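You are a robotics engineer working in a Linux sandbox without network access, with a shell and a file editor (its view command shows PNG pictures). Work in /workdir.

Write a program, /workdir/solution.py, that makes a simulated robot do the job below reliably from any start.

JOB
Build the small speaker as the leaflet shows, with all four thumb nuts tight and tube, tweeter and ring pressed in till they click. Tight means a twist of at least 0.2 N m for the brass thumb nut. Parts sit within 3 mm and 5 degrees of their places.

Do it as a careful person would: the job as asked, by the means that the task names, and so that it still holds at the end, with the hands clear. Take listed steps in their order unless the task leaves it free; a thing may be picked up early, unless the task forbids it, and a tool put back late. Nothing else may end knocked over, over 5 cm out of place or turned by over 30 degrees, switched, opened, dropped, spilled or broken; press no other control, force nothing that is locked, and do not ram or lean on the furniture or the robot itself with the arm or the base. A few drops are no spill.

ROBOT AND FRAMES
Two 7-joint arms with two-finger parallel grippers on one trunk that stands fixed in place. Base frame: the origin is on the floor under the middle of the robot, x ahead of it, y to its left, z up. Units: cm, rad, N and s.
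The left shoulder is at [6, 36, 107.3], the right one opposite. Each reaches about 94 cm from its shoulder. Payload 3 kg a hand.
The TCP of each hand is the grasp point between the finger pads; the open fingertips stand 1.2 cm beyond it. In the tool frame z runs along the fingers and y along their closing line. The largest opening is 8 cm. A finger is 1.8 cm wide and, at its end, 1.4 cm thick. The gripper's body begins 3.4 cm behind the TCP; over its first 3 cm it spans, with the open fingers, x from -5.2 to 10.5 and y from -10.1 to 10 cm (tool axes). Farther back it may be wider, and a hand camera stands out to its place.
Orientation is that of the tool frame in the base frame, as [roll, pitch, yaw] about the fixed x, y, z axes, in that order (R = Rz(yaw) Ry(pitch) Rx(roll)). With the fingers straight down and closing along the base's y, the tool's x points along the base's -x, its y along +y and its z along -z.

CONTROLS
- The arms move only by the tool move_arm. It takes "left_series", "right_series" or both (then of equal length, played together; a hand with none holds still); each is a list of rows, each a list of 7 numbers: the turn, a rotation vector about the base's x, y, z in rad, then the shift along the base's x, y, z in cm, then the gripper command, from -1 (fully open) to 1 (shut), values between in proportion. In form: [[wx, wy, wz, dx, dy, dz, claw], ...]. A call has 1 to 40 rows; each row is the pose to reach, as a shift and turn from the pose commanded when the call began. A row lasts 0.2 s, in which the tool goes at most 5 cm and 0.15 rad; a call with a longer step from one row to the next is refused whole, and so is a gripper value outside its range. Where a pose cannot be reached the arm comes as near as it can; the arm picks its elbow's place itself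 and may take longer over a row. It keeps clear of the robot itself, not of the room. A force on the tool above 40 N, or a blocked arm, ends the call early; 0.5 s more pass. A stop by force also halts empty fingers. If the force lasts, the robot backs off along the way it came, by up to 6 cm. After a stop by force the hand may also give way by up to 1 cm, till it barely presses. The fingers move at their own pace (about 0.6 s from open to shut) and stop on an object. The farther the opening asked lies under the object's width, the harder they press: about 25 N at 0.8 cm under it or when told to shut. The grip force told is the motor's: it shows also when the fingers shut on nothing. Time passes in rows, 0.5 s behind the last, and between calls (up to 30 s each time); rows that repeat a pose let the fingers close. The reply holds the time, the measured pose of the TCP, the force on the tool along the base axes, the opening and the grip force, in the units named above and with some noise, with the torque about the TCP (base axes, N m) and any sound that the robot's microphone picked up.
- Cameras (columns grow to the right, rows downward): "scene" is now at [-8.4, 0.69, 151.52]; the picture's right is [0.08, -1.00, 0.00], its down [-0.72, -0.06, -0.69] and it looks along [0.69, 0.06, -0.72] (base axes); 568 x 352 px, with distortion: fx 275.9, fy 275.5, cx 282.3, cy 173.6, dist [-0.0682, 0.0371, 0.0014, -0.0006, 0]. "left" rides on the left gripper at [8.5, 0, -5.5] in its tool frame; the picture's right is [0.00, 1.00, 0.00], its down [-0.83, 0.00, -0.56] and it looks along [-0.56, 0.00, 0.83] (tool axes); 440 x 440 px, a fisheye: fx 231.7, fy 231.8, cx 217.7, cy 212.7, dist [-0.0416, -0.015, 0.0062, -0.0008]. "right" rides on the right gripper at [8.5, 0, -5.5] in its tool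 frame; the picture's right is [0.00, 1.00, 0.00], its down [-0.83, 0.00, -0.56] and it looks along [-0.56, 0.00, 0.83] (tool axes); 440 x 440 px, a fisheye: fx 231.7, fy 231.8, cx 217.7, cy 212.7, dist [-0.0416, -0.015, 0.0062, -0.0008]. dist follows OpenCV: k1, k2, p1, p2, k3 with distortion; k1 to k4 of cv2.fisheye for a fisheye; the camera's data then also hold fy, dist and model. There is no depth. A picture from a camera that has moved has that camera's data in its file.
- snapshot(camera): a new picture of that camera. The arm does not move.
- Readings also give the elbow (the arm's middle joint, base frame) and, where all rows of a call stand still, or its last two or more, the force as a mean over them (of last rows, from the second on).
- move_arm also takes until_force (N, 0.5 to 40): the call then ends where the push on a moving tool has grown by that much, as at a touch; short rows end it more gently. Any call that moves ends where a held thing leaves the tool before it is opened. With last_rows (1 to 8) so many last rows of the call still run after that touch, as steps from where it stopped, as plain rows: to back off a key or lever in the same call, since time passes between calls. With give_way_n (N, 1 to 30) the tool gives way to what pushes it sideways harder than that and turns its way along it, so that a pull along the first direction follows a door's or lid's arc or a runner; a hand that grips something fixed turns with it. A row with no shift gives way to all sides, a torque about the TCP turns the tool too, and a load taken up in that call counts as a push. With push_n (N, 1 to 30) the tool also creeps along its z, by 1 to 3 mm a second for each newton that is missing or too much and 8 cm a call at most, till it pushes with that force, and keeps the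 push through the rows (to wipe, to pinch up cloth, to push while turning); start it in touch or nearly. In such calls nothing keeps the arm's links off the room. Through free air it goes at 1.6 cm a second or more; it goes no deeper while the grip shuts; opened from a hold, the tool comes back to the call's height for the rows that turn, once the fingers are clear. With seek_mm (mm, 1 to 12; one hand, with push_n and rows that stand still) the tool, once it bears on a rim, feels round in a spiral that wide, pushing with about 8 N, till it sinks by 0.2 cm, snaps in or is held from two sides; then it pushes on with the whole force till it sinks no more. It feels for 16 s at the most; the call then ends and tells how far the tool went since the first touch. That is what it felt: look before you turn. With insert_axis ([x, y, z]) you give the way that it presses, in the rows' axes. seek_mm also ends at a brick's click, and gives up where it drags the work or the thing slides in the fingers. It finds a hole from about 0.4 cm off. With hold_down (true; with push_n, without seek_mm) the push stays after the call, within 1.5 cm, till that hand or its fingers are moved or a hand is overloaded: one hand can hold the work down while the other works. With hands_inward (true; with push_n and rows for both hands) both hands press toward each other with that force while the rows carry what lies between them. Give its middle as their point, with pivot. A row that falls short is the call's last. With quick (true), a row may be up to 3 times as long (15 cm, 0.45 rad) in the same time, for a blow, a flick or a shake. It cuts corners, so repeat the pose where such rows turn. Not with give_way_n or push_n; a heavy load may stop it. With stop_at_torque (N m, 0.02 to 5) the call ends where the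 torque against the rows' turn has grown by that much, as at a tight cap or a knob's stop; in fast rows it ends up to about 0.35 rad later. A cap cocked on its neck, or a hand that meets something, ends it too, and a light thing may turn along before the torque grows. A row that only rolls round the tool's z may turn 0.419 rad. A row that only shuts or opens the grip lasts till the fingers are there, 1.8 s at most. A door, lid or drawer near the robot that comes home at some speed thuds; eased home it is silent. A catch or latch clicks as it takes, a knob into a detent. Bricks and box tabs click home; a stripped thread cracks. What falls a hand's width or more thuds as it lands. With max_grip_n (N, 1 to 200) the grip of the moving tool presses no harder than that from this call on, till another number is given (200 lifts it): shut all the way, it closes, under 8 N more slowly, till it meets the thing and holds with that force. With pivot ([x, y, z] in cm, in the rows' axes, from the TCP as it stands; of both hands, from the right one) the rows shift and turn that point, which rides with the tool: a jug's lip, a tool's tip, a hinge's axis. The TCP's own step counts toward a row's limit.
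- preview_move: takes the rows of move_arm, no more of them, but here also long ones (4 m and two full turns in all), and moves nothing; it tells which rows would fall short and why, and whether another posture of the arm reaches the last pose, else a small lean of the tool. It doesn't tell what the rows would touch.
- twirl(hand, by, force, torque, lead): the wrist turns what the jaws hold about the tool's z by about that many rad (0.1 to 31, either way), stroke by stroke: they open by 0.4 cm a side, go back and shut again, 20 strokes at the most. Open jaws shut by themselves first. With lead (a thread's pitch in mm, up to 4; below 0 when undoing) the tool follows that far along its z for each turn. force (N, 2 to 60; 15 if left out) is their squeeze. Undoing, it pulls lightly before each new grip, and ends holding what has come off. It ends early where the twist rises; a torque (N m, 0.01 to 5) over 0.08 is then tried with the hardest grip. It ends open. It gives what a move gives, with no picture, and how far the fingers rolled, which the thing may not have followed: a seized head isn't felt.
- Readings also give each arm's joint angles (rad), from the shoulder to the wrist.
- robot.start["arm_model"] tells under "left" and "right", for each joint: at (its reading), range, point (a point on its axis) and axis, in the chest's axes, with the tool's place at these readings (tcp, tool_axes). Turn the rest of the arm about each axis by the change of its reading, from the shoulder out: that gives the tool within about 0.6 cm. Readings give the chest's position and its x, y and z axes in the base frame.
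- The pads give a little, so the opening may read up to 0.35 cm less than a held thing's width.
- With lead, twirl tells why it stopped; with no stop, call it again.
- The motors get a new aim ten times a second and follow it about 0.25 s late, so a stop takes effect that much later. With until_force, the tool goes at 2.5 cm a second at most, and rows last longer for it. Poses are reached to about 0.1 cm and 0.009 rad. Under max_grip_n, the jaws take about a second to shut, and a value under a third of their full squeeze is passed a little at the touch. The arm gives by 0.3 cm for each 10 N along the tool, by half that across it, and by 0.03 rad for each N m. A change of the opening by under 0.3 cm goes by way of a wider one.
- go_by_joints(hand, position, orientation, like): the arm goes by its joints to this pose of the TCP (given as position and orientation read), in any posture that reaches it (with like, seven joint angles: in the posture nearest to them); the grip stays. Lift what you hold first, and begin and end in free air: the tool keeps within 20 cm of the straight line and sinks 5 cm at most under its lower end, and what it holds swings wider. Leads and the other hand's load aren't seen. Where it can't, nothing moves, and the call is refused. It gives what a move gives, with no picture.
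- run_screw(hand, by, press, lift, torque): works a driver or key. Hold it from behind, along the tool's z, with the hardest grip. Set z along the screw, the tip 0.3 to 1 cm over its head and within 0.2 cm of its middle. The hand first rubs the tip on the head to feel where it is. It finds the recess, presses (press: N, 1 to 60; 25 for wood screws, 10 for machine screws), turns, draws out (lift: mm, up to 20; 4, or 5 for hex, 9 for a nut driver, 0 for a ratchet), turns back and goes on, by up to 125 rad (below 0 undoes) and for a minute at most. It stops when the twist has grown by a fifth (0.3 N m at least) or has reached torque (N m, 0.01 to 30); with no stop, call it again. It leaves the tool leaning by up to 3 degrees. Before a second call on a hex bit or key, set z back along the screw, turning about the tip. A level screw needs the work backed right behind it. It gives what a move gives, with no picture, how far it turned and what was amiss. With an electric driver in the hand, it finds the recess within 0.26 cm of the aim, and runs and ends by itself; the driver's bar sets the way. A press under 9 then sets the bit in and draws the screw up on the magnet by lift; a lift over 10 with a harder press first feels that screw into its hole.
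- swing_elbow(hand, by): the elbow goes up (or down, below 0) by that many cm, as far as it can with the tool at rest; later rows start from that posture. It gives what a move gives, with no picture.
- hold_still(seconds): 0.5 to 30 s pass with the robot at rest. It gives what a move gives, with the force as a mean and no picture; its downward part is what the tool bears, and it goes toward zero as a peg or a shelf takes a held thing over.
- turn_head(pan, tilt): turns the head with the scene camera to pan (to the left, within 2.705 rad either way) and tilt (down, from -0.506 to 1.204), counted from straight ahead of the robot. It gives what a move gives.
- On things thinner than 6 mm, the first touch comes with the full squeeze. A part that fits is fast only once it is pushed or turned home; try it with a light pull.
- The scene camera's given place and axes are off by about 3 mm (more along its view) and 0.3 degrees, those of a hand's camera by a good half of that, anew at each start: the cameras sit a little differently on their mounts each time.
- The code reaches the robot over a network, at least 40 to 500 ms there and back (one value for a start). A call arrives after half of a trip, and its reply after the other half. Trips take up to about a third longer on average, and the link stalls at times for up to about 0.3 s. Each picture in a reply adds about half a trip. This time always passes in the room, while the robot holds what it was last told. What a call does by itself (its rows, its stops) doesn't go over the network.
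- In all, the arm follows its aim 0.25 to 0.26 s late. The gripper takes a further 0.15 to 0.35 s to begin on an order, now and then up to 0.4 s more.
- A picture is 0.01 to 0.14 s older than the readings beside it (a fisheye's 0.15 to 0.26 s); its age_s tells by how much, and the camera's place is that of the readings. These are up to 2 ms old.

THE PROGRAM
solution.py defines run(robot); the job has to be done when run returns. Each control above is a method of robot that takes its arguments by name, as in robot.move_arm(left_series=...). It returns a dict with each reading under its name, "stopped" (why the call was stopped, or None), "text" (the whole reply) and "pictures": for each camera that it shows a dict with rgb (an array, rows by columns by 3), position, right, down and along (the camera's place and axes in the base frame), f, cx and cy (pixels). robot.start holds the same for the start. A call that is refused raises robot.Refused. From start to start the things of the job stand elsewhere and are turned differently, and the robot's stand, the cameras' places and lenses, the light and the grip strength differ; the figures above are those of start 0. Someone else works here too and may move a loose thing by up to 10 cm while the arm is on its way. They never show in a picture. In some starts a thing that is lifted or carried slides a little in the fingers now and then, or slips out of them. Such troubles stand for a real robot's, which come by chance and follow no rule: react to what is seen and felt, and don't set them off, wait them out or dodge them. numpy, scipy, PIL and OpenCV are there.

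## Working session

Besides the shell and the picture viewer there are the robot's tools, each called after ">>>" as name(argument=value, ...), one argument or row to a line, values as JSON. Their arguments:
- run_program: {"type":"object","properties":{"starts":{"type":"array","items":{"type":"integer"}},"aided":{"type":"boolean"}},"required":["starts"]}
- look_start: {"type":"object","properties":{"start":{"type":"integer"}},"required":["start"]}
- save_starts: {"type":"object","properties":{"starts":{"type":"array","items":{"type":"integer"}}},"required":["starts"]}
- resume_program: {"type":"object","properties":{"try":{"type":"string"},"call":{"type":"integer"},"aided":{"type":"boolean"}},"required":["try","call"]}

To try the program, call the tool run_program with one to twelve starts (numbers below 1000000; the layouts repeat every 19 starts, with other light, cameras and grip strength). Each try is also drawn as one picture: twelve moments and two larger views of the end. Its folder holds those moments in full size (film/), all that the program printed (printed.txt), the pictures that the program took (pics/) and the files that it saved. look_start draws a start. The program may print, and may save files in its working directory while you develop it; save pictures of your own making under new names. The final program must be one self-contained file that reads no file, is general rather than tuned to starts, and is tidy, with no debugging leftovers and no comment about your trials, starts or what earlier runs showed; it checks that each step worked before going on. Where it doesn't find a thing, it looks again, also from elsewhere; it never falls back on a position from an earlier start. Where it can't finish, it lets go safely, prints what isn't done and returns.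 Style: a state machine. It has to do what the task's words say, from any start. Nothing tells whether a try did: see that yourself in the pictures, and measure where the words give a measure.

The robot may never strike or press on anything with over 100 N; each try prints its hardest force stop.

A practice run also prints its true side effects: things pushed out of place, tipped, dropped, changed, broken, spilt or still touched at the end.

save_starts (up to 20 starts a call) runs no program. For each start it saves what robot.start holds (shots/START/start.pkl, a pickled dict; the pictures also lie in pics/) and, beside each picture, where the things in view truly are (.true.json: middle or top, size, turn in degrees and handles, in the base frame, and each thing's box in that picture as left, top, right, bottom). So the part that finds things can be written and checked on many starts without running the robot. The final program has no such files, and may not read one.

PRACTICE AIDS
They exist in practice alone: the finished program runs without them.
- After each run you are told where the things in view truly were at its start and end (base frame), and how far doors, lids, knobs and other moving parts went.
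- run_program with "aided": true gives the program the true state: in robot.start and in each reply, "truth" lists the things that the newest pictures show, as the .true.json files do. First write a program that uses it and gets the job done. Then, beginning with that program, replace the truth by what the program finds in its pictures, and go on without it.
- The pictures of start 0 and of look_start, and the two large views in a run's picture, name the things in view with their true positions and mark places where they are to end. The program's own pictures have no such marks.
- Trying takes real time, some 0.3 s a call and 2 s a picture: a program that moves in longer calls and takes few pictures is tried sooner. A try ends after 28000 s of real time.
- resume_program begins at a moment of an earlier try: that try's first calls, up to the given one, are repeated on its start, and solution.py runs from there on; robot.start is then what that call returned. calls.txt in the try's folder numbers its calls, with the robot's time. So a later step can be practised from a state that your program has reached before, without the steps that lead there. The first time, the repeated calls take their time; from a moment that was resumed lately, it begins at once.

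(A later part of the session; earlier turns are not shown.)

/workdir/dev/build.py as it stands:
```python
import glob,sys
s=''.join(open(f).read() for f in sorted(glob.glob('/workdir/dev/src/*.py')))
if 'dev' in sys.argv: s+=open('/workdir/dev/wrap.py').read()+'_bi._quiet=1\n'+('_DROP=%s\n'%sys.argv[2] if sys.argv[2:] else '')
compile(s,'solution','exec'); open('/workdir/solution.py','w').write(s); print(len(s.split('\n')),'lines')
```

```bash
cd /workdir && python dev/build.py dev 0.25
```

```text
2266 lines
```

>>> run_program(
  starts=[400,401,402,403,404,405,406,407,408,409,410,411],
  aided=true,
)

```text
start 400: the program ran to its end; ended at 1312 s after 642 calls; force stops 1, the hardest at 40 N; side effects: none; picture: runs/037_start400/film.png
truly, at the start (base frame, cm): open speaker cabinet middle [81.5, -7.7, 79.3], turned -90.0 degrees; crossover board middle [59.9, 33.4, 74.4], turned -29.0 degrees; speaker baffle middle [64.0, -7.7, 74.9], turned -90.0 degrees; damping pad middle [72.2, 23.6, 75.0], turned -90.0 degrees; fibre gasket middle [82.5, 24.8, 74.6], turned -90.0 degrees; small woofer middle [86.5, 14.7, 76.0], turned -106.0 degrees; damping pad middle [71.7, -29.1, 75.0], turned -139.0 degrees; fibre gasket middle [82.5, -40.2, 74.6], turned -90.0 degrees; small woofer middle [86.5, -30.5, 76.0], turned 75.0 degrees; brass thumb nut middle [54.9, -0.6, 73.7], turned -7.0 degrees; brass thumb nut middle [74.2, 31.7, 74.2], turned 6.0 degrees; brass thumb nut middle [73.9, -50.3, 73.7], turned 54.0 degrees; brass thumb nut middle [58.2, -44.5, 74.5], turned 67.0 degrees; dome tweeter middle [61.1, -51.0, 74.8], turned -14.0 degrees; waveguide ring middle [72.8, -39.3, 74.4], turned -91.0 degrees; bass tube middle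 [86.0, 34.1, 75.2], turned -87.0 degrees
truly, at the end (base frame, cm): open speaker cabinet middle [77.2, -13.6, 79.3], turned -86.0 degrees; speaker baffle middle [77.1, -13.7, 82.2], turned -86.0 degrees; fibre gasket middle [76.5, -5.2, 82.8], turned -86.0 degrees; small woofer middle [76.5, -5.2, 81.8], turned -86.0 degrees; small woofer middle [77.7, -22.1, 81.8], turned -86.0 degrees; brass thumb nut middle [80.7, -4.8, 84.6], turned 169.0 degrees; brass thumb nut middle [72.5, -5.4, 84.6], turned 160.0 degrees; brass thumb nut middle [73.7, -22.3, 84.6], turned -67.0 degrees; brass thumb nut middle [81.9, -21.7, 84.6], turned -97.0 degrees; dome tweeter middle [79.5, -13.5, 83.0], turned -81.0 degrees; waveguide ring middle [79.5, -13.5, 84.3], turned -88.0 degrees; bass tube middle [74.2, -13.9, 81.4], turned -158.0 degrees
The speaker is built.

start 401: the program ran to its end; ended at 1501 s after 665 calls; force stops 0; side effects: none; picture: runs/037_start401/film.png
truly, at the start (base frame, cm): open speaker cabinet middle [81.5, 7.3, 79.3], turned -90.0 degrees; crossover board middle [58.9, 46.6, 74.5], turned 121.0 degrees; speaker baffle middle [64.0, 7.3, 74.9], turned -90.0 degrees; damping pad middle [71.4, 32.3, 75.0], turned 179.0 degrees; fibre gasket middle [82.5, 39.8, 74.6], turned -90.0 degrees; small woofer middle [83.0, 28.8, 76.0], turned -87.0 degrees; damping pad middle [72.9, -12.5, 75.0], turned -72.0 degrees; fibre gasket middle [82.5, -25.2, 74.6], turned -90.0 degrees; small woofer middle [83.0, -14.2, 76.0], turned -93.0 degrees; brass thumb nut middle [60.4, 39.5, 74.5], turned 133.0 degrees; brass thumb nut middle [69.5, 25.4, 74.5], turned 150.0 degrees; brass thumb nut middle [55.1, -30.7, 73.7], turned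 -101.0 degrees; brass thumb nut middle [60.7, -34.8, 73.7], turned 28.0 degrees; dome tweeter middle [69.5, -34.6, 74.8], turned 103.0 degrees; waveguide ring middle [70.8, -24.6, 74.4], turned -46.0 degrees; bass tube middle [68.9, 48.7, 75.2], turned 139.0 degrees
truly, at the end (base frame, cm): open speaker cabinet middle [76.8, -4.1, 79.3], turned -88.0 degrees; crossover board middle [76.9, -4.1, 76.3], turned 92.0 degrees; speaker baffle middle [76.7, -4.2, 82.2], turned -88.0 degrees; fibre gasket middle [76.4, 4.3, 82.8], turned -88.0 degrees; small woofer middle [76.4, 4.3, 81.8], turned -88.0 degrees; fibre gasket middle [77.1, -12.7, 82.8], turned -88.0 degrees; small woofer middle [77.1, -12.7, 81.8], turned -88.0 degrees; brass thumb nut middle [72.4, 4.2, 84.6], turned 124.0 degrees; brass thumb nut middle [80.6, 4.5, 84.6], turned -130.0 degrees; brass thumb nut middle [81.2, -12.5, 84.6], turned 85.0 degrees; brass thumb nut middle [73.0, -12.8, 84.6], turned -74.0 degrees; dome tweeter middle [79.1, -4.1, 83.0], turned 120.0 degrees; waveguide ring middle [79.1, -4.1, 84.3], turned -84.0 degrees; bass tube middle [73.8, -4.3, 81.4], turned 131.0 degrees
The speaker is built.

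start 402: the program ran to its end; ended at 1221 s after 566 calls; force stops 0; side effects: none; picture: runs/037_start402/film.png
truly, at the start (base frame, cm): open speaker cabinet middle [81.5, 2.3, 79.3], turned -90.0 degrees; crossover board middle [86.8, 43.6, 73.9], turned -6.0 degrees; speaker baffle middle [64.0, 2.3, 74.9], turned -90.0 degrees; damping pad middle [72.1, 31.1, 75.0], turned 141.0 degrees; fibre gasket middle [82.5, 34.8, 74.6], turned -90.0 degrees; small woofer middle [73.7, 22.8, 76.0], turned 93.0 degrees; damping pad middle [67.8, -19.3, 75.0], turned 109.0 degrees; fibre gasket middle [82.5, -30.2, 74.6], turned -90.0 degrees; small woofer middle [84.1, -22.1, 76.0], turned 82.0 degrees; brass thumb nut middle [56.8, 21.3, 74.5], turned -1.0 degrees; brass thumb nut middle [58.9, 43.8, 73.7], turned 109.0 degrees; brass thumb nut middle [55.7, -22.3, 74.1], turned -15.0 degrees; brass thumb nut middle [56.7, -31.1, 74.5], turned -76.0 degrees; dome tweeter middle [68.8, -35.6, 75.6], turned -3.0 degrees; waveguide ring middle [83.1, -38.0, 73.6], turned -19.0 degrees; bass tube middle [58.4, 37.0, 76.0], turned -127.0 degrees
truly, at the end (base frame, cm): open speaker cabinet middle [76.1, -5.5, 79.3], turned -90.0 degrees; crossover board middle [76.1, -5.5, 76.3], turned -90.0 degrees; speaker baffle middle [76.0, -5.6, 82.2], turned -90.0 degrees; fibre gasket middle [76.0, 2.9, 82.8], turned -90.0 degrees; small woofer middle [76.1, 2.9, 81.8], turned 90.0 degrees; fibre gasket middle [76.0, -14.1, 82.8], turned -90.0 degrees; small woofer middle [76.0, -14.1, 81.8], turned 90.0 degrees; brass thumb nut middle [80.2, 3.0, 84.6], turned -100.0 degrees; brass thumb nut middle [72.0, 3.0, 84.6], turned 64.0 degrees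; brass thumb nut middle [80.2, -14.0, 84.6], turned 148.0 degrees; brass thumb nut middle [72.0, -14.0, 84.6], turned -127.0 degrees; dome tweeter middle [78.4, -5.6, 83.0], turned -3.0 degrees; waveguide ring middle [78.4, -5.6, 84.3], turned 110.0 degrees; bass tube middle [73.1, -5.6, 81.4], turned -136.0 degrees
The speaker is built.

start 403: the program ran to its end; ended at 1072 s after 513 calls; force stops 0; side effects: none; picture: runs/037_start403/film.png
truly, at the start (base frame, cm): open speaker cabinet middle [76.5, 2.3, 79.3], turned -90.0 degrees; crossover board middle [65.2, 42.9, 74.4], turned 159.0 degrees; speaker baffle middle [59.0, 2.3, 74.9], turned -90.0 degrees; damping pad middle [63.6, 30.4, 75.0], turned -29.0 degrees; fibre gasket middle [77.5, 34.8, 74.6], turned -90.0 degrees; small woofer middle [76.1, 25.1, 76.0], turned 95.0 degrees; damping pad middle [65.0, -19.2, 75.0], turned -86.0 degrees; fibre gasket middle [77.5, -30.2, 74.6], turned -90.0 degrees; small woofer middle [78.0, -19.2, 76.0], turned -93.0 degrees; brass thumb nut middle [50.0, 24.4, 73.7], turned 82.0 degrees; brass thumb nut middle [52.1, 44.5, 73.7], turned 7.0 degrees; brass thumb nut middle [50.1, -16.8, 74.2], turned 82.0 degrees; brass thumb nut middle [55.6, -39.8, 73.7], turned -51.0 degrees; dome tweeter middle [62.6, -27.0, 75.6], turned -107.0 degrees; waveguide ring middle [63.4, -36.5, 74.3], turned 18.0 degrees; bass tube middle [52.5, 35.0, 76.0], turned -78.0 degrees
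truly, at the end (base frame, cm): open speaker cabinet middle [72.0, 2.8, 79.3], turned -93.0 degrees; speaker baffle middle [71.9, 2.9, 82.2], turned -93.0 degrees; fibre gasket middle [72.4, 11.4, 82.8], turned -93.0 degrees; small woofer middle [72.4, 11.4, 81.8], turned 87.0 degrees; fibre gasket middle [71.5, -5.6, 82.8], turned -93.0 degrees; small woofer middle [71.5, -5.6, 81.8], turned -93.0 degrees; brass thumb nut middle [76.5, 11.2, 84.6], turned 108.0 degrees; brass thumb nut middle [68.3, 11.5, 84.6], turned -24.0 degrees; brass thumb nut middle [75.7, -5.8, 84.6], turned 116.0 degrees; brass thumb nut middle [67.5, -5.5, 84.6], turned -151.0 degrees; dome tweeter middle [74.3, 2.8, 83.0], turned -127.0 degrees; waveguide ring middle [74.3, 2.8, 84.3], turned -50.0 degrees; bass tube middle [69.0, 3.1, 81.4], turned -78.0 degrees
The speaker is built.

start 404: the program ran to its end; ended at 863 s after 399 calls; force stops 0; side effects: none; picture: runs/037_start404/film.png
truly, at the start (base frame, cm): open speaker cabinet middle [80.6, -4.5, 79.3], turned -89.0 degrees; crossover board middle [63.6, 39.9, 73.9], turned -160.0 degrees; speaker baffle middle [63.1, -4.6, 74.9], turned -89.0 degrees; damping pad middle [69.4, 14.4, 75.0], turned 168.0 degrees; fibre gasket middle [81.3, 28.0, 74.6], turned -89.0 degrees; small woofer middle [81.9, 17.0, 76.0], turned -86.0 degrees; damping pad middle [72.0, -40.4, 75.0], turned -10.0 degrees; fibre gasket middle [81.9, -37.0, 74.6], turned -89.0 degrees; small woofer middle [79.8, -26.3, 76.0], turned -175.0 degrees; brass thumb nut middle [76.0, 34.5, 74.0], turned 30.0 degrees; brass thumb nut middle [55.9, 22.9, 74.5], turned 18.0 degrees; brass thumb nut middle [55.2, -37.2, 74.1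], turned 84.0 degrees; brass thumb nut middle [73.6, -33.5, 74.5], turned -75.0 degrees; dome tweeter middle [57.6, -22.8, 75.6], turned -102.0 degrees; waveguide ring middle [66.5, -27.3, 74.4], turned -114.0 degrees; bass tube middle [81.9, 38.8, 74.6], turned -164.0 degrees
truly, at the end (base frame, cm): 
Not done: left gasket, left woofer, righ

start 405: the program ran to its end; ended at 1451 s after 586 calls; force stops 0; side effects: none; picture: runs/037_start405/film.png
truly, at the start (base frame, cm): open speaker cabinet middle [81.5, -2.7, 79.3], turned -90.0 degrees; crossover board middle [60.9, 30.8, 74.7], turned -74.0 degrees; speaker baffle middle [64.0, -2.7, 74.9], turned -90.0 degrees; damping pad middle [65.5, 18.3, 75.0], turned 104.0 degrees; fibre gasket middle [82.5, 29.8, 74.6], turned -90.0 degrees; small woofer middle [83.0, 18.8, 76.0], turned -87.0 degrees; damping pad middle [60.4, -36.5, 75.0], turned -100.0 degrees; fibre gasket middle [82.5, -35.2, 74.6], turned -90.0 degrees; small woofer middle [83.0, -24.2, 76.0], turned -93.0 degrees; brass thumb nut middle [55.7, 22.4, 74.1], turned 97.0 degrees; brass thumb nut middle [60.5, 40.6, 73.7], turned -162.0 degrees; brass thumb nut middle [73.3, -23.4, 74.5], turned 89.0 degrees; brass thumb nut middle [60.2, -43.6, 73.7], turned 125.0 degrees; dome tweeter middle [86.8, -44.0, 74.8], turned -153.0 degrees; waveguide ring middle [69.4, -37.8, 74.4], turned 152.0 degrees; bass tube middle [81.9, 39.4, 75.2], turned -99.0 degrees
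truly, at the end (base frame, cm): open speaker cabinet middle [75.8, -5.6, 79.3], turned -91.0 degrees; crossover board middle [75.8, -5.6, 76.3], turned -91.0 degrees; speaker baffle middle [75.9, -5.5, 82.2], turned -91.0 degrees; fibre gasket middle [76.1, 3.0, 82.8], turned -91.0 degrees; small woofer middle [76.1, 3.0, 81.8], turned -91.0 degrees; fibre gasket middle [75.8, -14.0, 82.8], turned -91.0 degrees; small woofer middle [75.8, -14.0, 81.8], turned -91.0 degrees; brass thumb nut middle [80.1, 2.8, 84.6], turned 152.0 degrees; brass thumb nut middle [71.9, 3.0, 84.6], turned -158.0 degrees; brass thumb nut middle [79.8, -14.2, 84.6], turned -148.0 degrees; brass thumb nut middle [71.6, -14.0, 84.6], turned 27.0 degrees; dome tweeter middle [78.3, -5.6, 83.0], turned 156.0 degrees; waveguide ring middle [78.3, -5.6, 84.3], turned 145.0 degrees; bass tube middle [73.0, -5.5, 81.4], turned -111.0 degrees
The speaker is built.

start 406: the program ran to its end; ended at 1142 s after 521 calls; force stops 0; side effects: none; picture: runs/037_start406/film.png
truly, at the start (base frame, cm): open speaker cabinet middle [71.5, -2.7, 79.3], turned -90.0 degrees; crossover board middle [61.0, 39.3, 74.3], turned -130.0 degrees; speaker baffle middle [54.0, -2.7, 74.9], turned -90.0 degrees; damping pad middle [49.9, 17.0, 75.0], turned 70.0 degrees; fibre gasket middle [72.5, 29.8, 74.6], turned -90.0 degrees; small woofer middle [70.6, 21.2, 76.0], turned 108.0 degrees; damping pad middle [51.3, -23.7, 75.0], turned -5.0 degrees; fibre gasket middle [72.5, -35.2, 74.6], turned -90.0 degrees; small woofer middle [69.2, -23.9, 76.0], turned -56.0 degrees; brass thumb nut middle [54.4, 28.3, 74.5], turned 120.0 degrees; brass thumb nut middle [68.4, 38.6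, 73.7], turned 31.0 degrees; brass thumb nut middle [45.1, -29.4, 73.7], turned -11.0 degrees; brass thumb nut middle [56.3, -38.5, 74.5], turned -108.0 degrees; dome tweeter middle [71.7, -44.1, 74.8], turned 19.0 degrees; waveguide ring middle [51.5, -44.8, 73.6], turned -132.0 degrees; bass tube middle [74.3, 39.5, 75.2], turned 176.0 degrees
truly, at the end (base frame, cm): open speaker cabinet middle [66.2, 0.7, 79.3], turned -91.0 degrees; crossover board middle [66.2, 0.7, 76.3], turned -91.0 degrees; speaker baffle middle [66.1, 0.8, 82.2], turned -91.0 degrees; fibre gasket middle [66.3, 9.2, 82.8], turned -91.0 degrees; small woofer middle [66.2, 9.3, 81.8], turned 89.0 degrees; fibre gasket middle [66.0, -7.7, 82.8], turned -91.0 degrees; small woofer middle [66.0, -7.7, 81.8], turned -91.0 degrees; brass thumb nut middle [70.4, 9.1, 84.6], turned 168.0 degrees; brass thumb nut middle [62.2, 9.3, 84.6], turned 35.0 degrees; brass thumb nut middle [70.1, -7.9, 84.6], turned 172.0 degrees; brass thumb nut middle [61.9, -7.7, 84.6], turned 88.0 degrees; dome tweeter middle [68.5, 0.7, 83.0], turned 34.0 degrees; waveguide ring middle [68.5, 0.7, 84.3], turned -46.0 degrees; bass tube middle [63.2, 0.8, 81.4], turned 172.0 degrees
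The speaker is built.

start 407: the program ran to its end; ended at 1162 s after 546 calls; force stops 0; side effects: none; picture: runs/037_start407/film.png
truly, at the start (base frame, cm): open speaker cabinet middle [77.7, -2.3, 79.3], turned -90.0 degrees; crossover board middle [66.0, 36.4, 74.6], turned -93.0 degrees; speaker baffle middle [60.2, -2.5, 74.9], turned -90.0 degrees; damping pad middle [73.9, 38.9, 74.7], turned 16.0 degrees; fibre gasket middle [78.4, 30.2, 74.6], turned -90.0 degrees; small woofer middle [79.0, 19.2, 76.0], turned -87.0 degrees; damping pad middle [55.6, -22.1, 75.0], turned -88.0 degrees; fibre gasket middle [78.9, -34.8, 74.6], turned -90.0 degrees; small woofer middle [65.6, -24.7, 76.0], turned 96.0 degrees; brass thumb nut middle [65.2, 21.9, 74.5], turned -127.0 degrees; brass thumb nut middle [53.8, 26.8, 74.5], turned 9.0 degrees; brass thumb nut middle [49.1, -46.5, 73.7], turned 43.0 degrees; brass thumb nut middle [82.9, -43.5, 73.7], turned -6.0 degrees; dome tweeter middle [68.5, -44.4, 74.8], turned 160.0 degrees; waveguide ring middle [64.9, -32.7, 74.4], turned 132.0 degrees; bass tube middle [54.4, 33.5, 76.0], turned -126.0 degrees
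truly, at the end (base frame, cm): open speaker cabinet middle [72.2, -4.2, 79.3], turned -88.0 degrees; crossover board middle [72.2, -4.2, 76.3], turned -88.0 degrees; speaker baffle middle [72.2, -4.1, 82.2], turned -88.0 degrees; fibre gasket middle [71.9, 4.3, 82.8], turned -88.0 degrees; small woofer middle [71.9, 4.3, 81.8], turned -88.0 degrees; fibre gasket middle [72.6, -12.6, 82.8], turned -88.0 degrees; small woofer middle [72.5, -12.6, 81.8], turned 92.0 degrees; brass thumb nut middle [76.0, 4.4, 84.6], turned -52.0 degrees; brass thumb nut middle [67.8, 4.1, 84.6], turned -2.0 degrees; brass thumb nut middle [68.4, -12.9, 84.6], turned -125.0 degrees; brass thumb nut middle [76.6, -12.6, 84.6], turned 91.0 degrees; dome tweeter middle [74.6, -4.1, 83.0], turned 158.0 degrees; waveguide ring middle [74.6, -4.1, 84.3], turned 136.0 degrees; bass tube middle [69.3, -4.2, 81.4], turned -128.0 degrees
The speaker is built.

start 408: the program ran to its end; ended at 1086 s after 472 calls; force stops 0; side effects: none; picture: runs/037_start408/film.png
truly, at the start (base frame, cm): open speaker cabinet middle [71.5, -7.7, 79.3], turned -90.0 degrees; crossover board middle [57.9, 22.9, 74.7], turned 95.0 degrees; speaker baffle middle [54.0, -7.7, 74.9], turned -90.0 degrees; damping pad middle [48.5, 11.6, 75.0], turned 159.0 degrees; fibre gasket middle [72.5, 24.8, 74.6], turned -90.0 degrees; small woofer middle [82.3, 22.8, 76.0], turned 179.0 degrees; damping pad middle [61.8, -27.6, 75.0], turned 19.0 degrees; fibre gasket middle [72.5, -40.2, 74.6], turned -90.0 degrees; small woofer middle [76.7, -31.0, 76.0], turned -109.0 degrees; brass thumb nut middle [63.6, 34.7, 73.7], turned 30.0 degrees; brass thumb nut middle [52.8, 34.7,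 73.7], turned 131.0 degrees; brass thumb nut middle [59.2, -39.4, 74.5], turned 80.0 degrees; brass thumb nut middle [48.0, -31.4, 74.5], turned 149.0 degrees; dome tweeter middle [63.5, -49.6, 74.8], turned 16.0 degrees; waveguide ring middle [47.8, -42.0, 74.4], turned -84.0 degrees; bass tube middle [60.8, 12.6, 76.0], turned 147.0 degrees
truly, at the end (base frame, cm): open speaker cabinet middle [67.3, -6.8, 79.3], turned -90.0 degrees; crossover board middle [67.3, -6.9, 76.3], turned 90.0 degrees; speaker baffle middle [67.3, -6.9, 82.2], turned -90.0 degrees; fibre gasket middle [67.4, 1.7, 82.8], turned -89.0 degrees; small woofer middle [67.3, 1.6, 81.8], turned -90.0 degrees; fibre gasket middle [67.4, -15.4, 82.8], turned -90.0 degrees; small woofer middle [67.3, -15.4, 81.8], turned -90.0 degrees; brass thumb nut middle [71.4, 1.7, 84.6], turned 128.0 degrees; brass thumb nut middle [63.2, 1.7, 84.6], turned -137.0 degrees; brass thumb nut middle [63.2, -15.3, 84.6], turned -100.0 degrees; brass thumb nut middle [71.4, -15.3, 84.6], turned 2.0 degrees; dome tweeter middle [69.7, -6.9, 83.0], turned 34.0 degrees; waveguide ring middle [69.7, -6.9, 84.3], turned -75.0 degrees; bass tube middle [64.4, -6.9, 81.4], turned -138.0 degrees
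The speaker is built.

start 409: the program ran to its end; ended at 462 s after 230 calls; force stops 0; side effects: none; picture: runs/037_start409/film.png
truly, at the start (base frame, cm): open speaker cabinet middle [76.5, -2.7, 79.3], turned -90.0 degrees; crossover board middle [65.7, 29.5, 74.7], turned -4.0 degrees; speaker baffle middle [59.0, -2.7, 74.9], turned -90.0 degrees; damping pad middle [69.0, 37.9, 74.7], turned 43.0 degrees; fibre gasket middle [77.5, 29.8, 74.6], turned -90.0 degrees; small woofer middle [78.0, 18.8, 76.0], turned -87.0 degrees; damping pad middle [64.1, -29.2, 75.0], turned -62.0 degrees; fibre gasket middle [77.5, -35.2, 74.6], turned -90.0 degrees; small woofer middle [78.0, -24.2, 76.0], turned -93.0 degrees; brass thumb nut middle [56.5, 39.5, 73.7], turned -135.0 degrees; brass thumb nut middle [55.5, 26.2, 74.5], turned 19.0 degrees; brass thumb nut middle [50.6, -33.1, 74.0], turned 150.0 degrees; brass thumb nut middle [66.6, -46.0, 73.7], turned -151.0 degrees; dome tweeter middle [66.0, -40.1, 75.6], turned -88.0 degrees; waveguide ring middle [56.5, -45.3, 73.6], turned 174.0 degrees; bass tube middle [67.1, 22.3, 76.0], turned 18.0 degrees
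truly, at the end (base frame, cm): open speaker cabinet middle [72.1, -2.8, 79.3], turned -90.0 degrees; crossover board middle [72.1, -2.8, 76.3], turned 90.0 degrees; speaker baffle middle [73.5, -2.9, 85.2], turned -91.0 degrees; damping pad middle [72.3, 5.6, 76.2], turned 90.0 degrees; fibre gasket middle [77.5, 29.8, 74.6], turned -90.0 degrees; small woofer middle [78.0, 18.8, 76.0], turned -87.0 degrees; damping pad middle [72.2, -11.3, 76.2], turned -90.0 degrees; fibre gasket middle [77.5, -35.2, 74.6], turned -90.0 degrees; small woofer middle [78.0, -24.2, 76.0], turned -93.0 degrees; brass thumb nut middle [56.5, 39.5, 73.7], turned -135.0 degrees; brass thumb nut middle [55.5, 26.2, 74.5], turned 19.0 degrees; brass thumb nut middle [50.6, -33.1, 74.0], turned 150.0 degrees; brass thumb nut middle [66.6, -46.0, 73.7], turned -151.0 degrees; dome tweeter middle [66.0, -40.1, 75.6], turned -88.0 degrees; waveguide ring middle [56.5, -45.3, 73.6], turned 174.0 degrees; bass tube middle [67.1, 22.3, 76.0], turned 18.0 degrees
Not done: baffle, right gasket, left gas

start 410: the program ran to its end; ended at 1231 s after 555 calls; force stops 0; side effects: none; picture: runs/037_start410/film.png
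truly, at the start (base frame, cm): open speaker cabinet middle [71.5, -7.7, 79.3], turned -90.0 degrees; crossover board middle [55.5, 30.5, 74.7], turned 145.0 degrees; speaker baffle middle [54.0, -7.7, 74.9], turned -90.0 degrees; damping pad middle [58.6, 17.1, 75.0], turned -170.0 degrees; fibre gasket middle [72.5, 24.8, 74.6], turned -90.0 degrees; small woofer middle [74.9, 15.6, 76.0], turned -118.0 degrees; damping pad middle [60.0, -29.2, 75.0], turned -86.0 degrees; fibre gasket middle [72.5, -40.2, 74.6], turned -90.0 degrees; small woofer middle [69.5, -30.3, 76.0], turned -5.0 degrees; brass thumb nut middle [66.3, 35.2, 73.7], turned -128.0 degrees; brass thumb nut middle [51.9, 21.1, 74.5], turned 73.0 degrees; brass thumb nut middle [45.4, -25.4, 73.9], turned 173.0 degrees; brass thumb nut middle [49.0, -36.8, 74.5], turned -10.0 degrees; dome tweeter middle [46.3, -49.1, 74.8], turned -5.0 degrees; waveguide ring middle [58.3, -44.0, 74.4], turned 140.0 degrees; bass tube middle [47.1, 27.9, 76.0], turned -94.0 degrees
truly, at the end (base frame, cm): open speaker cabinet middle [71.8, -7.8, 79.3], turned -91.0 degrees; crossover board middle [71.8, -7.7, 76.3], turned 89.0 degrees; speaker baffle middle [71.8, -7.9, 82.2], turned -91.0 degrees; fibre gasket middle [72.0, 0.6, 82.8], turned -91.0 degrees; small woofer middle [72.0, 0.7, 81.8], turned -91.0 degrees; fibre gasket middle [71.6, -16.3, 82.8], turned -91.0 degrees; small woofer middle [71.6, -16.4, 81.8], turned -91.0 degrees; brass thumb nut middle [67.9, 0.8, 84.6], turned -53.0 degrees; brass thumb nut middle [76.1, 0.6, 84.6], turned 133.0 degrees; brass thumb nut middle [75.7, -16.4, 84.6], turned -16.0 degrees; brass thumb nut middle [67.5, -16.2, 84.6], turned 174.0 degrees; dome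 tweeter middle [74.2, -7.9, 83.0], turned 18.0 degrees; waveguide ring middle [74.2, -7.9, 84.3], turned 150.0 degrees; bass tube middle [68.9, -7.8, 81.4], turned -82.0 degrees
The speaker is built.

start 411: the program ran to its end; ended at 1323 s after 579 calls; force stops 0; side effects: none; picture: runs/037_start411/film.png
truly, at the start (base frame, cm): open speaker cabinet middle [81.5, 2.3, 79.3], turned -90.0 degrees; crossover board middle [69.0, 37.5, 74.7], turned -70.0 degrees; speaker baffle middle [64.0, 2.3, 74.9], turned -90.0 degrees; damping pad middle [69.2, 22.6, 75.0], turned 67.0 degrees; fibre gasket middle [82.5, 34.8, 74.6], turned -90.0 degrees; small woofer middle [83.0, 23.8, 76.0], turned -87.0 degrees; damping pad middle [75.6, -16.4, 75.0], turned -89.0 degrees; fibre gasket middle [82.5, -30.2, 74.6], turned -90.0 degrees; small woofer middle [86.3, -20.7, 76.0], turned -2.0 degrees; brass thumb nut middle [60.3, 36.5, 74.5], turned -66.0 degrees; brass thumb nut middle [57.4, 44.2, 73.7], turned 50.0 degrees; brass thumb nut middle [62.3, -22.3, 74.5], turned 77.0 degrees; brass thumb nut middle [55.8, -26.5, 74.1], turned -55.0 degrees; dome tweeter middle [63.2, -39.0, 74.8], turned 132.0 degrees; waveguide ring middle [70.5, -40.9, 73.6], turned -86.0 degrees; bass tube middle [78.0, 44.7, 75.2], turned -164.0 degrees
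truly, at the end (base frame, cm): open speaker cabinet middle [76.2, -6.2, 79.3], turned -89.0 degrees; crossover board middle [76.2, -6.2, 76.3], turned -89.0 degrees; speaker baffle middle [76.1, -6.1, 82.2], turned -89.0 degrees; fibre gasket middle [76.0, 2.4, 82.8], turned -89.0 degrees; small woofer middle [76.0, 2.4, 81.8], turned -89.0 degrees; fibre gasket middle [76.3, -14.6, 82.8], turned -89.0 degrees; small woofer middle [76.3, -14.6, 81.8], turned -89.0 degrees; brass thumb nut middle [80.2, 2.4, 84.6], turned -1.0 degrees; brass thumb nut middle [72.0, 2.3, 84.6], turned 13.0 degrees; brass thumb nut middle [80.3, -14.6, 84.6], turned -177.0 degrees; brass thumb nut middle [72.1, -14.7, 84.6], turned 93.0 degrees; dome tweeter middle [78.5, -6.0, 83.0], turned 137.0 degrees; waveguide ring middle [78.5, -6.0, 84.3], turned -14.0 degrees; bass tube middle [73.2, -6.1, 81.4], turned -172.0 degrees
The speaker is built.
```

```bash
cd /workdir; ls dev dev/src; wc -l dev/src/*.py
```

```text
dev:
a.py
b.py
build.py
cal.pkl
cal.py
cam.py
collect.py
cut.sh
data.py
e.py
ed.py
ends.py
errs.py
fake.py
fakes.sh
fin.py
fp.pkl
lib.py
mk.sh
mont.py
moves.py
pads.py
parts.py
rec.py
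rr.sh
src
src_021
src_026
src_032
t.py
t_bend.py
t_cab.py
t_cab2.py
t_close.py
t_dbg.py
t_f.py
t_far.py
t_g.py
t_h.py
t_in.py
t_n5.py
t_nut.py
t_nut2.py
t_nut3.py
t_pad.py
t_pad2.py
t_pad3.py
t_pad4.py
t_plan.py
t_prev.py
t_right.py
t_survey.py
t_tube.py
t_w.py
t_w2.py
t_w3.py
tab.py
tr.sh
un.py
wrap.py
x1.py
x2.py
x3.py
x4.py
x5.py
x6.py
x7.py
x8.py
xA.py
xB.py
xC.py
xD.py
xE.py
x_base.py
xlib.py

dev/src:
10_geometry.py
20_solids.py
30_views.py
40_fit.py
50_search.py
60_arms.py
70_bench.py
75_plans.py
80_job.py
   104 dev/src/10_geometry.py
   189 dev/src/20_solids.py
   168 dev/src/30_views.py
   149 dev/src/40_fit.py
   187 dev/src/50_search.py
   192 dev/src/60_arms.py
   235 dev/src/70_bench.py
   332 dev/src/75_plans.py
   619 dev/src/80_job.py
  2175 total
```

```bash
cd /workdir; cat dev/tr.sh dev/cut.sh; dev/tr.sh 037 2>&1 | cut -c1-220 | head -150
```

```text
#!/bin/bash
# troubles of a run
for d in /workdir/runs/$1_start*; do echo -n "${d##*_}: "; grep PRINT $d/log.txt | cut -c7-70 | sed -E 's/Not done.*/NOT DONE/; s/ the / /g; s/right /R /; s/left /L /; s/ calls.*//' | uniq -c | sed -E 's/^ +1 //; s/^ +//' | tr '\n' ';'; echo " slides $(grep -c '== slide' $d/log.txt) setdowns $(grep -c '== set_down' $d/log.txt) nudges $(grep -c '== nudge' $d/log.txt) seeks $(grep -c seek_mm $d/log.txt) $(grep -o "HEARD [a-z, ]*" $d/log.txt | cut -c7- | tr -d '\n')"; done
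#!/bin/bash
# cut.sh run start 'regex' n [skip]
awk "/$3/{c++} c>${5:-0}" /workdir/runs/$1_start$2/log.txt | head -$4 | sed -E 's/ +/ /g; s/\[ /[/g; s/move_ //; s/the force on the tool changed by as much as was asked/force/; s/until_force/uf/; s/-?0\. /0 /g; s/ T-?0\.0[0-4]//' | cut -c1-${W:-190}
start400: tube: fingers did not shut on tube as planned;tube: tube is not where it was;FORCED tweeter;tweeter: tweeter slipped out of fingers;The speaker is built.;t 1312; slides 9 setdowns 6 nudges 0 seeks 1 snap stops 
start401: baffle: baffle slipped out of fingers;R woofer: woofer slipped out of fingers;FORCED nut;R rear nut: nut slipped out of fingers;The speaker is built.;t 1501; slides 12 setdowns 4 nudges 0 seeks 1 thud snap snap
start402: FORCED tube;tube: tube slipped out of fingers;FORCED ring;ring: ring slipped out of fingers;The speaker is built.;t 1220; slides 5 setdowns 3 nudges 1 seeks 1 snap snap snap 
start403: FORCED gasket;L gasket: gasket slipped out of fingers;The speaker is built.;t 1072; slides 4 setdowns 1 nudges 0 seeks 4 snap snap snap 
start404: FORCED gasket;L gasket: gasket slipped out of fingers;7 L gasket: fingers did not shut on gasket as planned;3 L gasket: gasket cannot be gripped as it lies;NOT DONE;t 863; slides 5 setdowns 3 nudges 0 seeks 1 
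start405: FORCED pad;R pad: pad slipped out of fingers;FORCED baffle;baffle: baffle slipped out of fingers;FORCED woofer;R woofer: woofer slipped out of fingers;ring: ring is not where it was;The speaker is built.;t 1451
start406: FORCED woofer;R woofer: woofer slipped out of fingers;FORCED tube;tube: tube slipped out of fingers;The speaker is built.;t 1142; slides 2 setdowns 2 nudges 0 seeks 4 snap snap snap 
start407: FORCED pad;L pad: pad slipped out of fingers;FORCED baffle;baffle: baffle slipped out of fingers;The speaker is built.;t 1162; slides 7 setdowns 0 nudges 0 seeks 2 thud snap snap snap 
start408: FORCED nut;R rear nut: nut slipped out of fingers;The speaker is built.;t 1086; slides 1 setdowns 1 nudges 0 seeks 2 snap snap snap 
start409: FORCED pad;L pad: pad slipped out of fingers;FORCED baffle;baffle: baffle slipped out of fingers;2 baffle: a baffle is nowhere to be seen;4 baffle: cabinet had to be looked for;NOT DONE;t 462; slides 1 setdowns
start410: board: part does not go down into its place;FORCED gasket;R gasket: gasket slipped out of fingers;L woofer: woofer slipped out of fingers;R rear nut: nut slipped out of fingers;R rear nut: nut is not where it w
start411: L pad: pad is not where it was;FORCED gasket;R gasket: gasket slipped out of fingers;FORCED woofer;R woofer: woofer slipped out of fingers;The speaker is built.;t 1323; slides 6 setdowns 3 nudges 0 seeks 4 thud
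```

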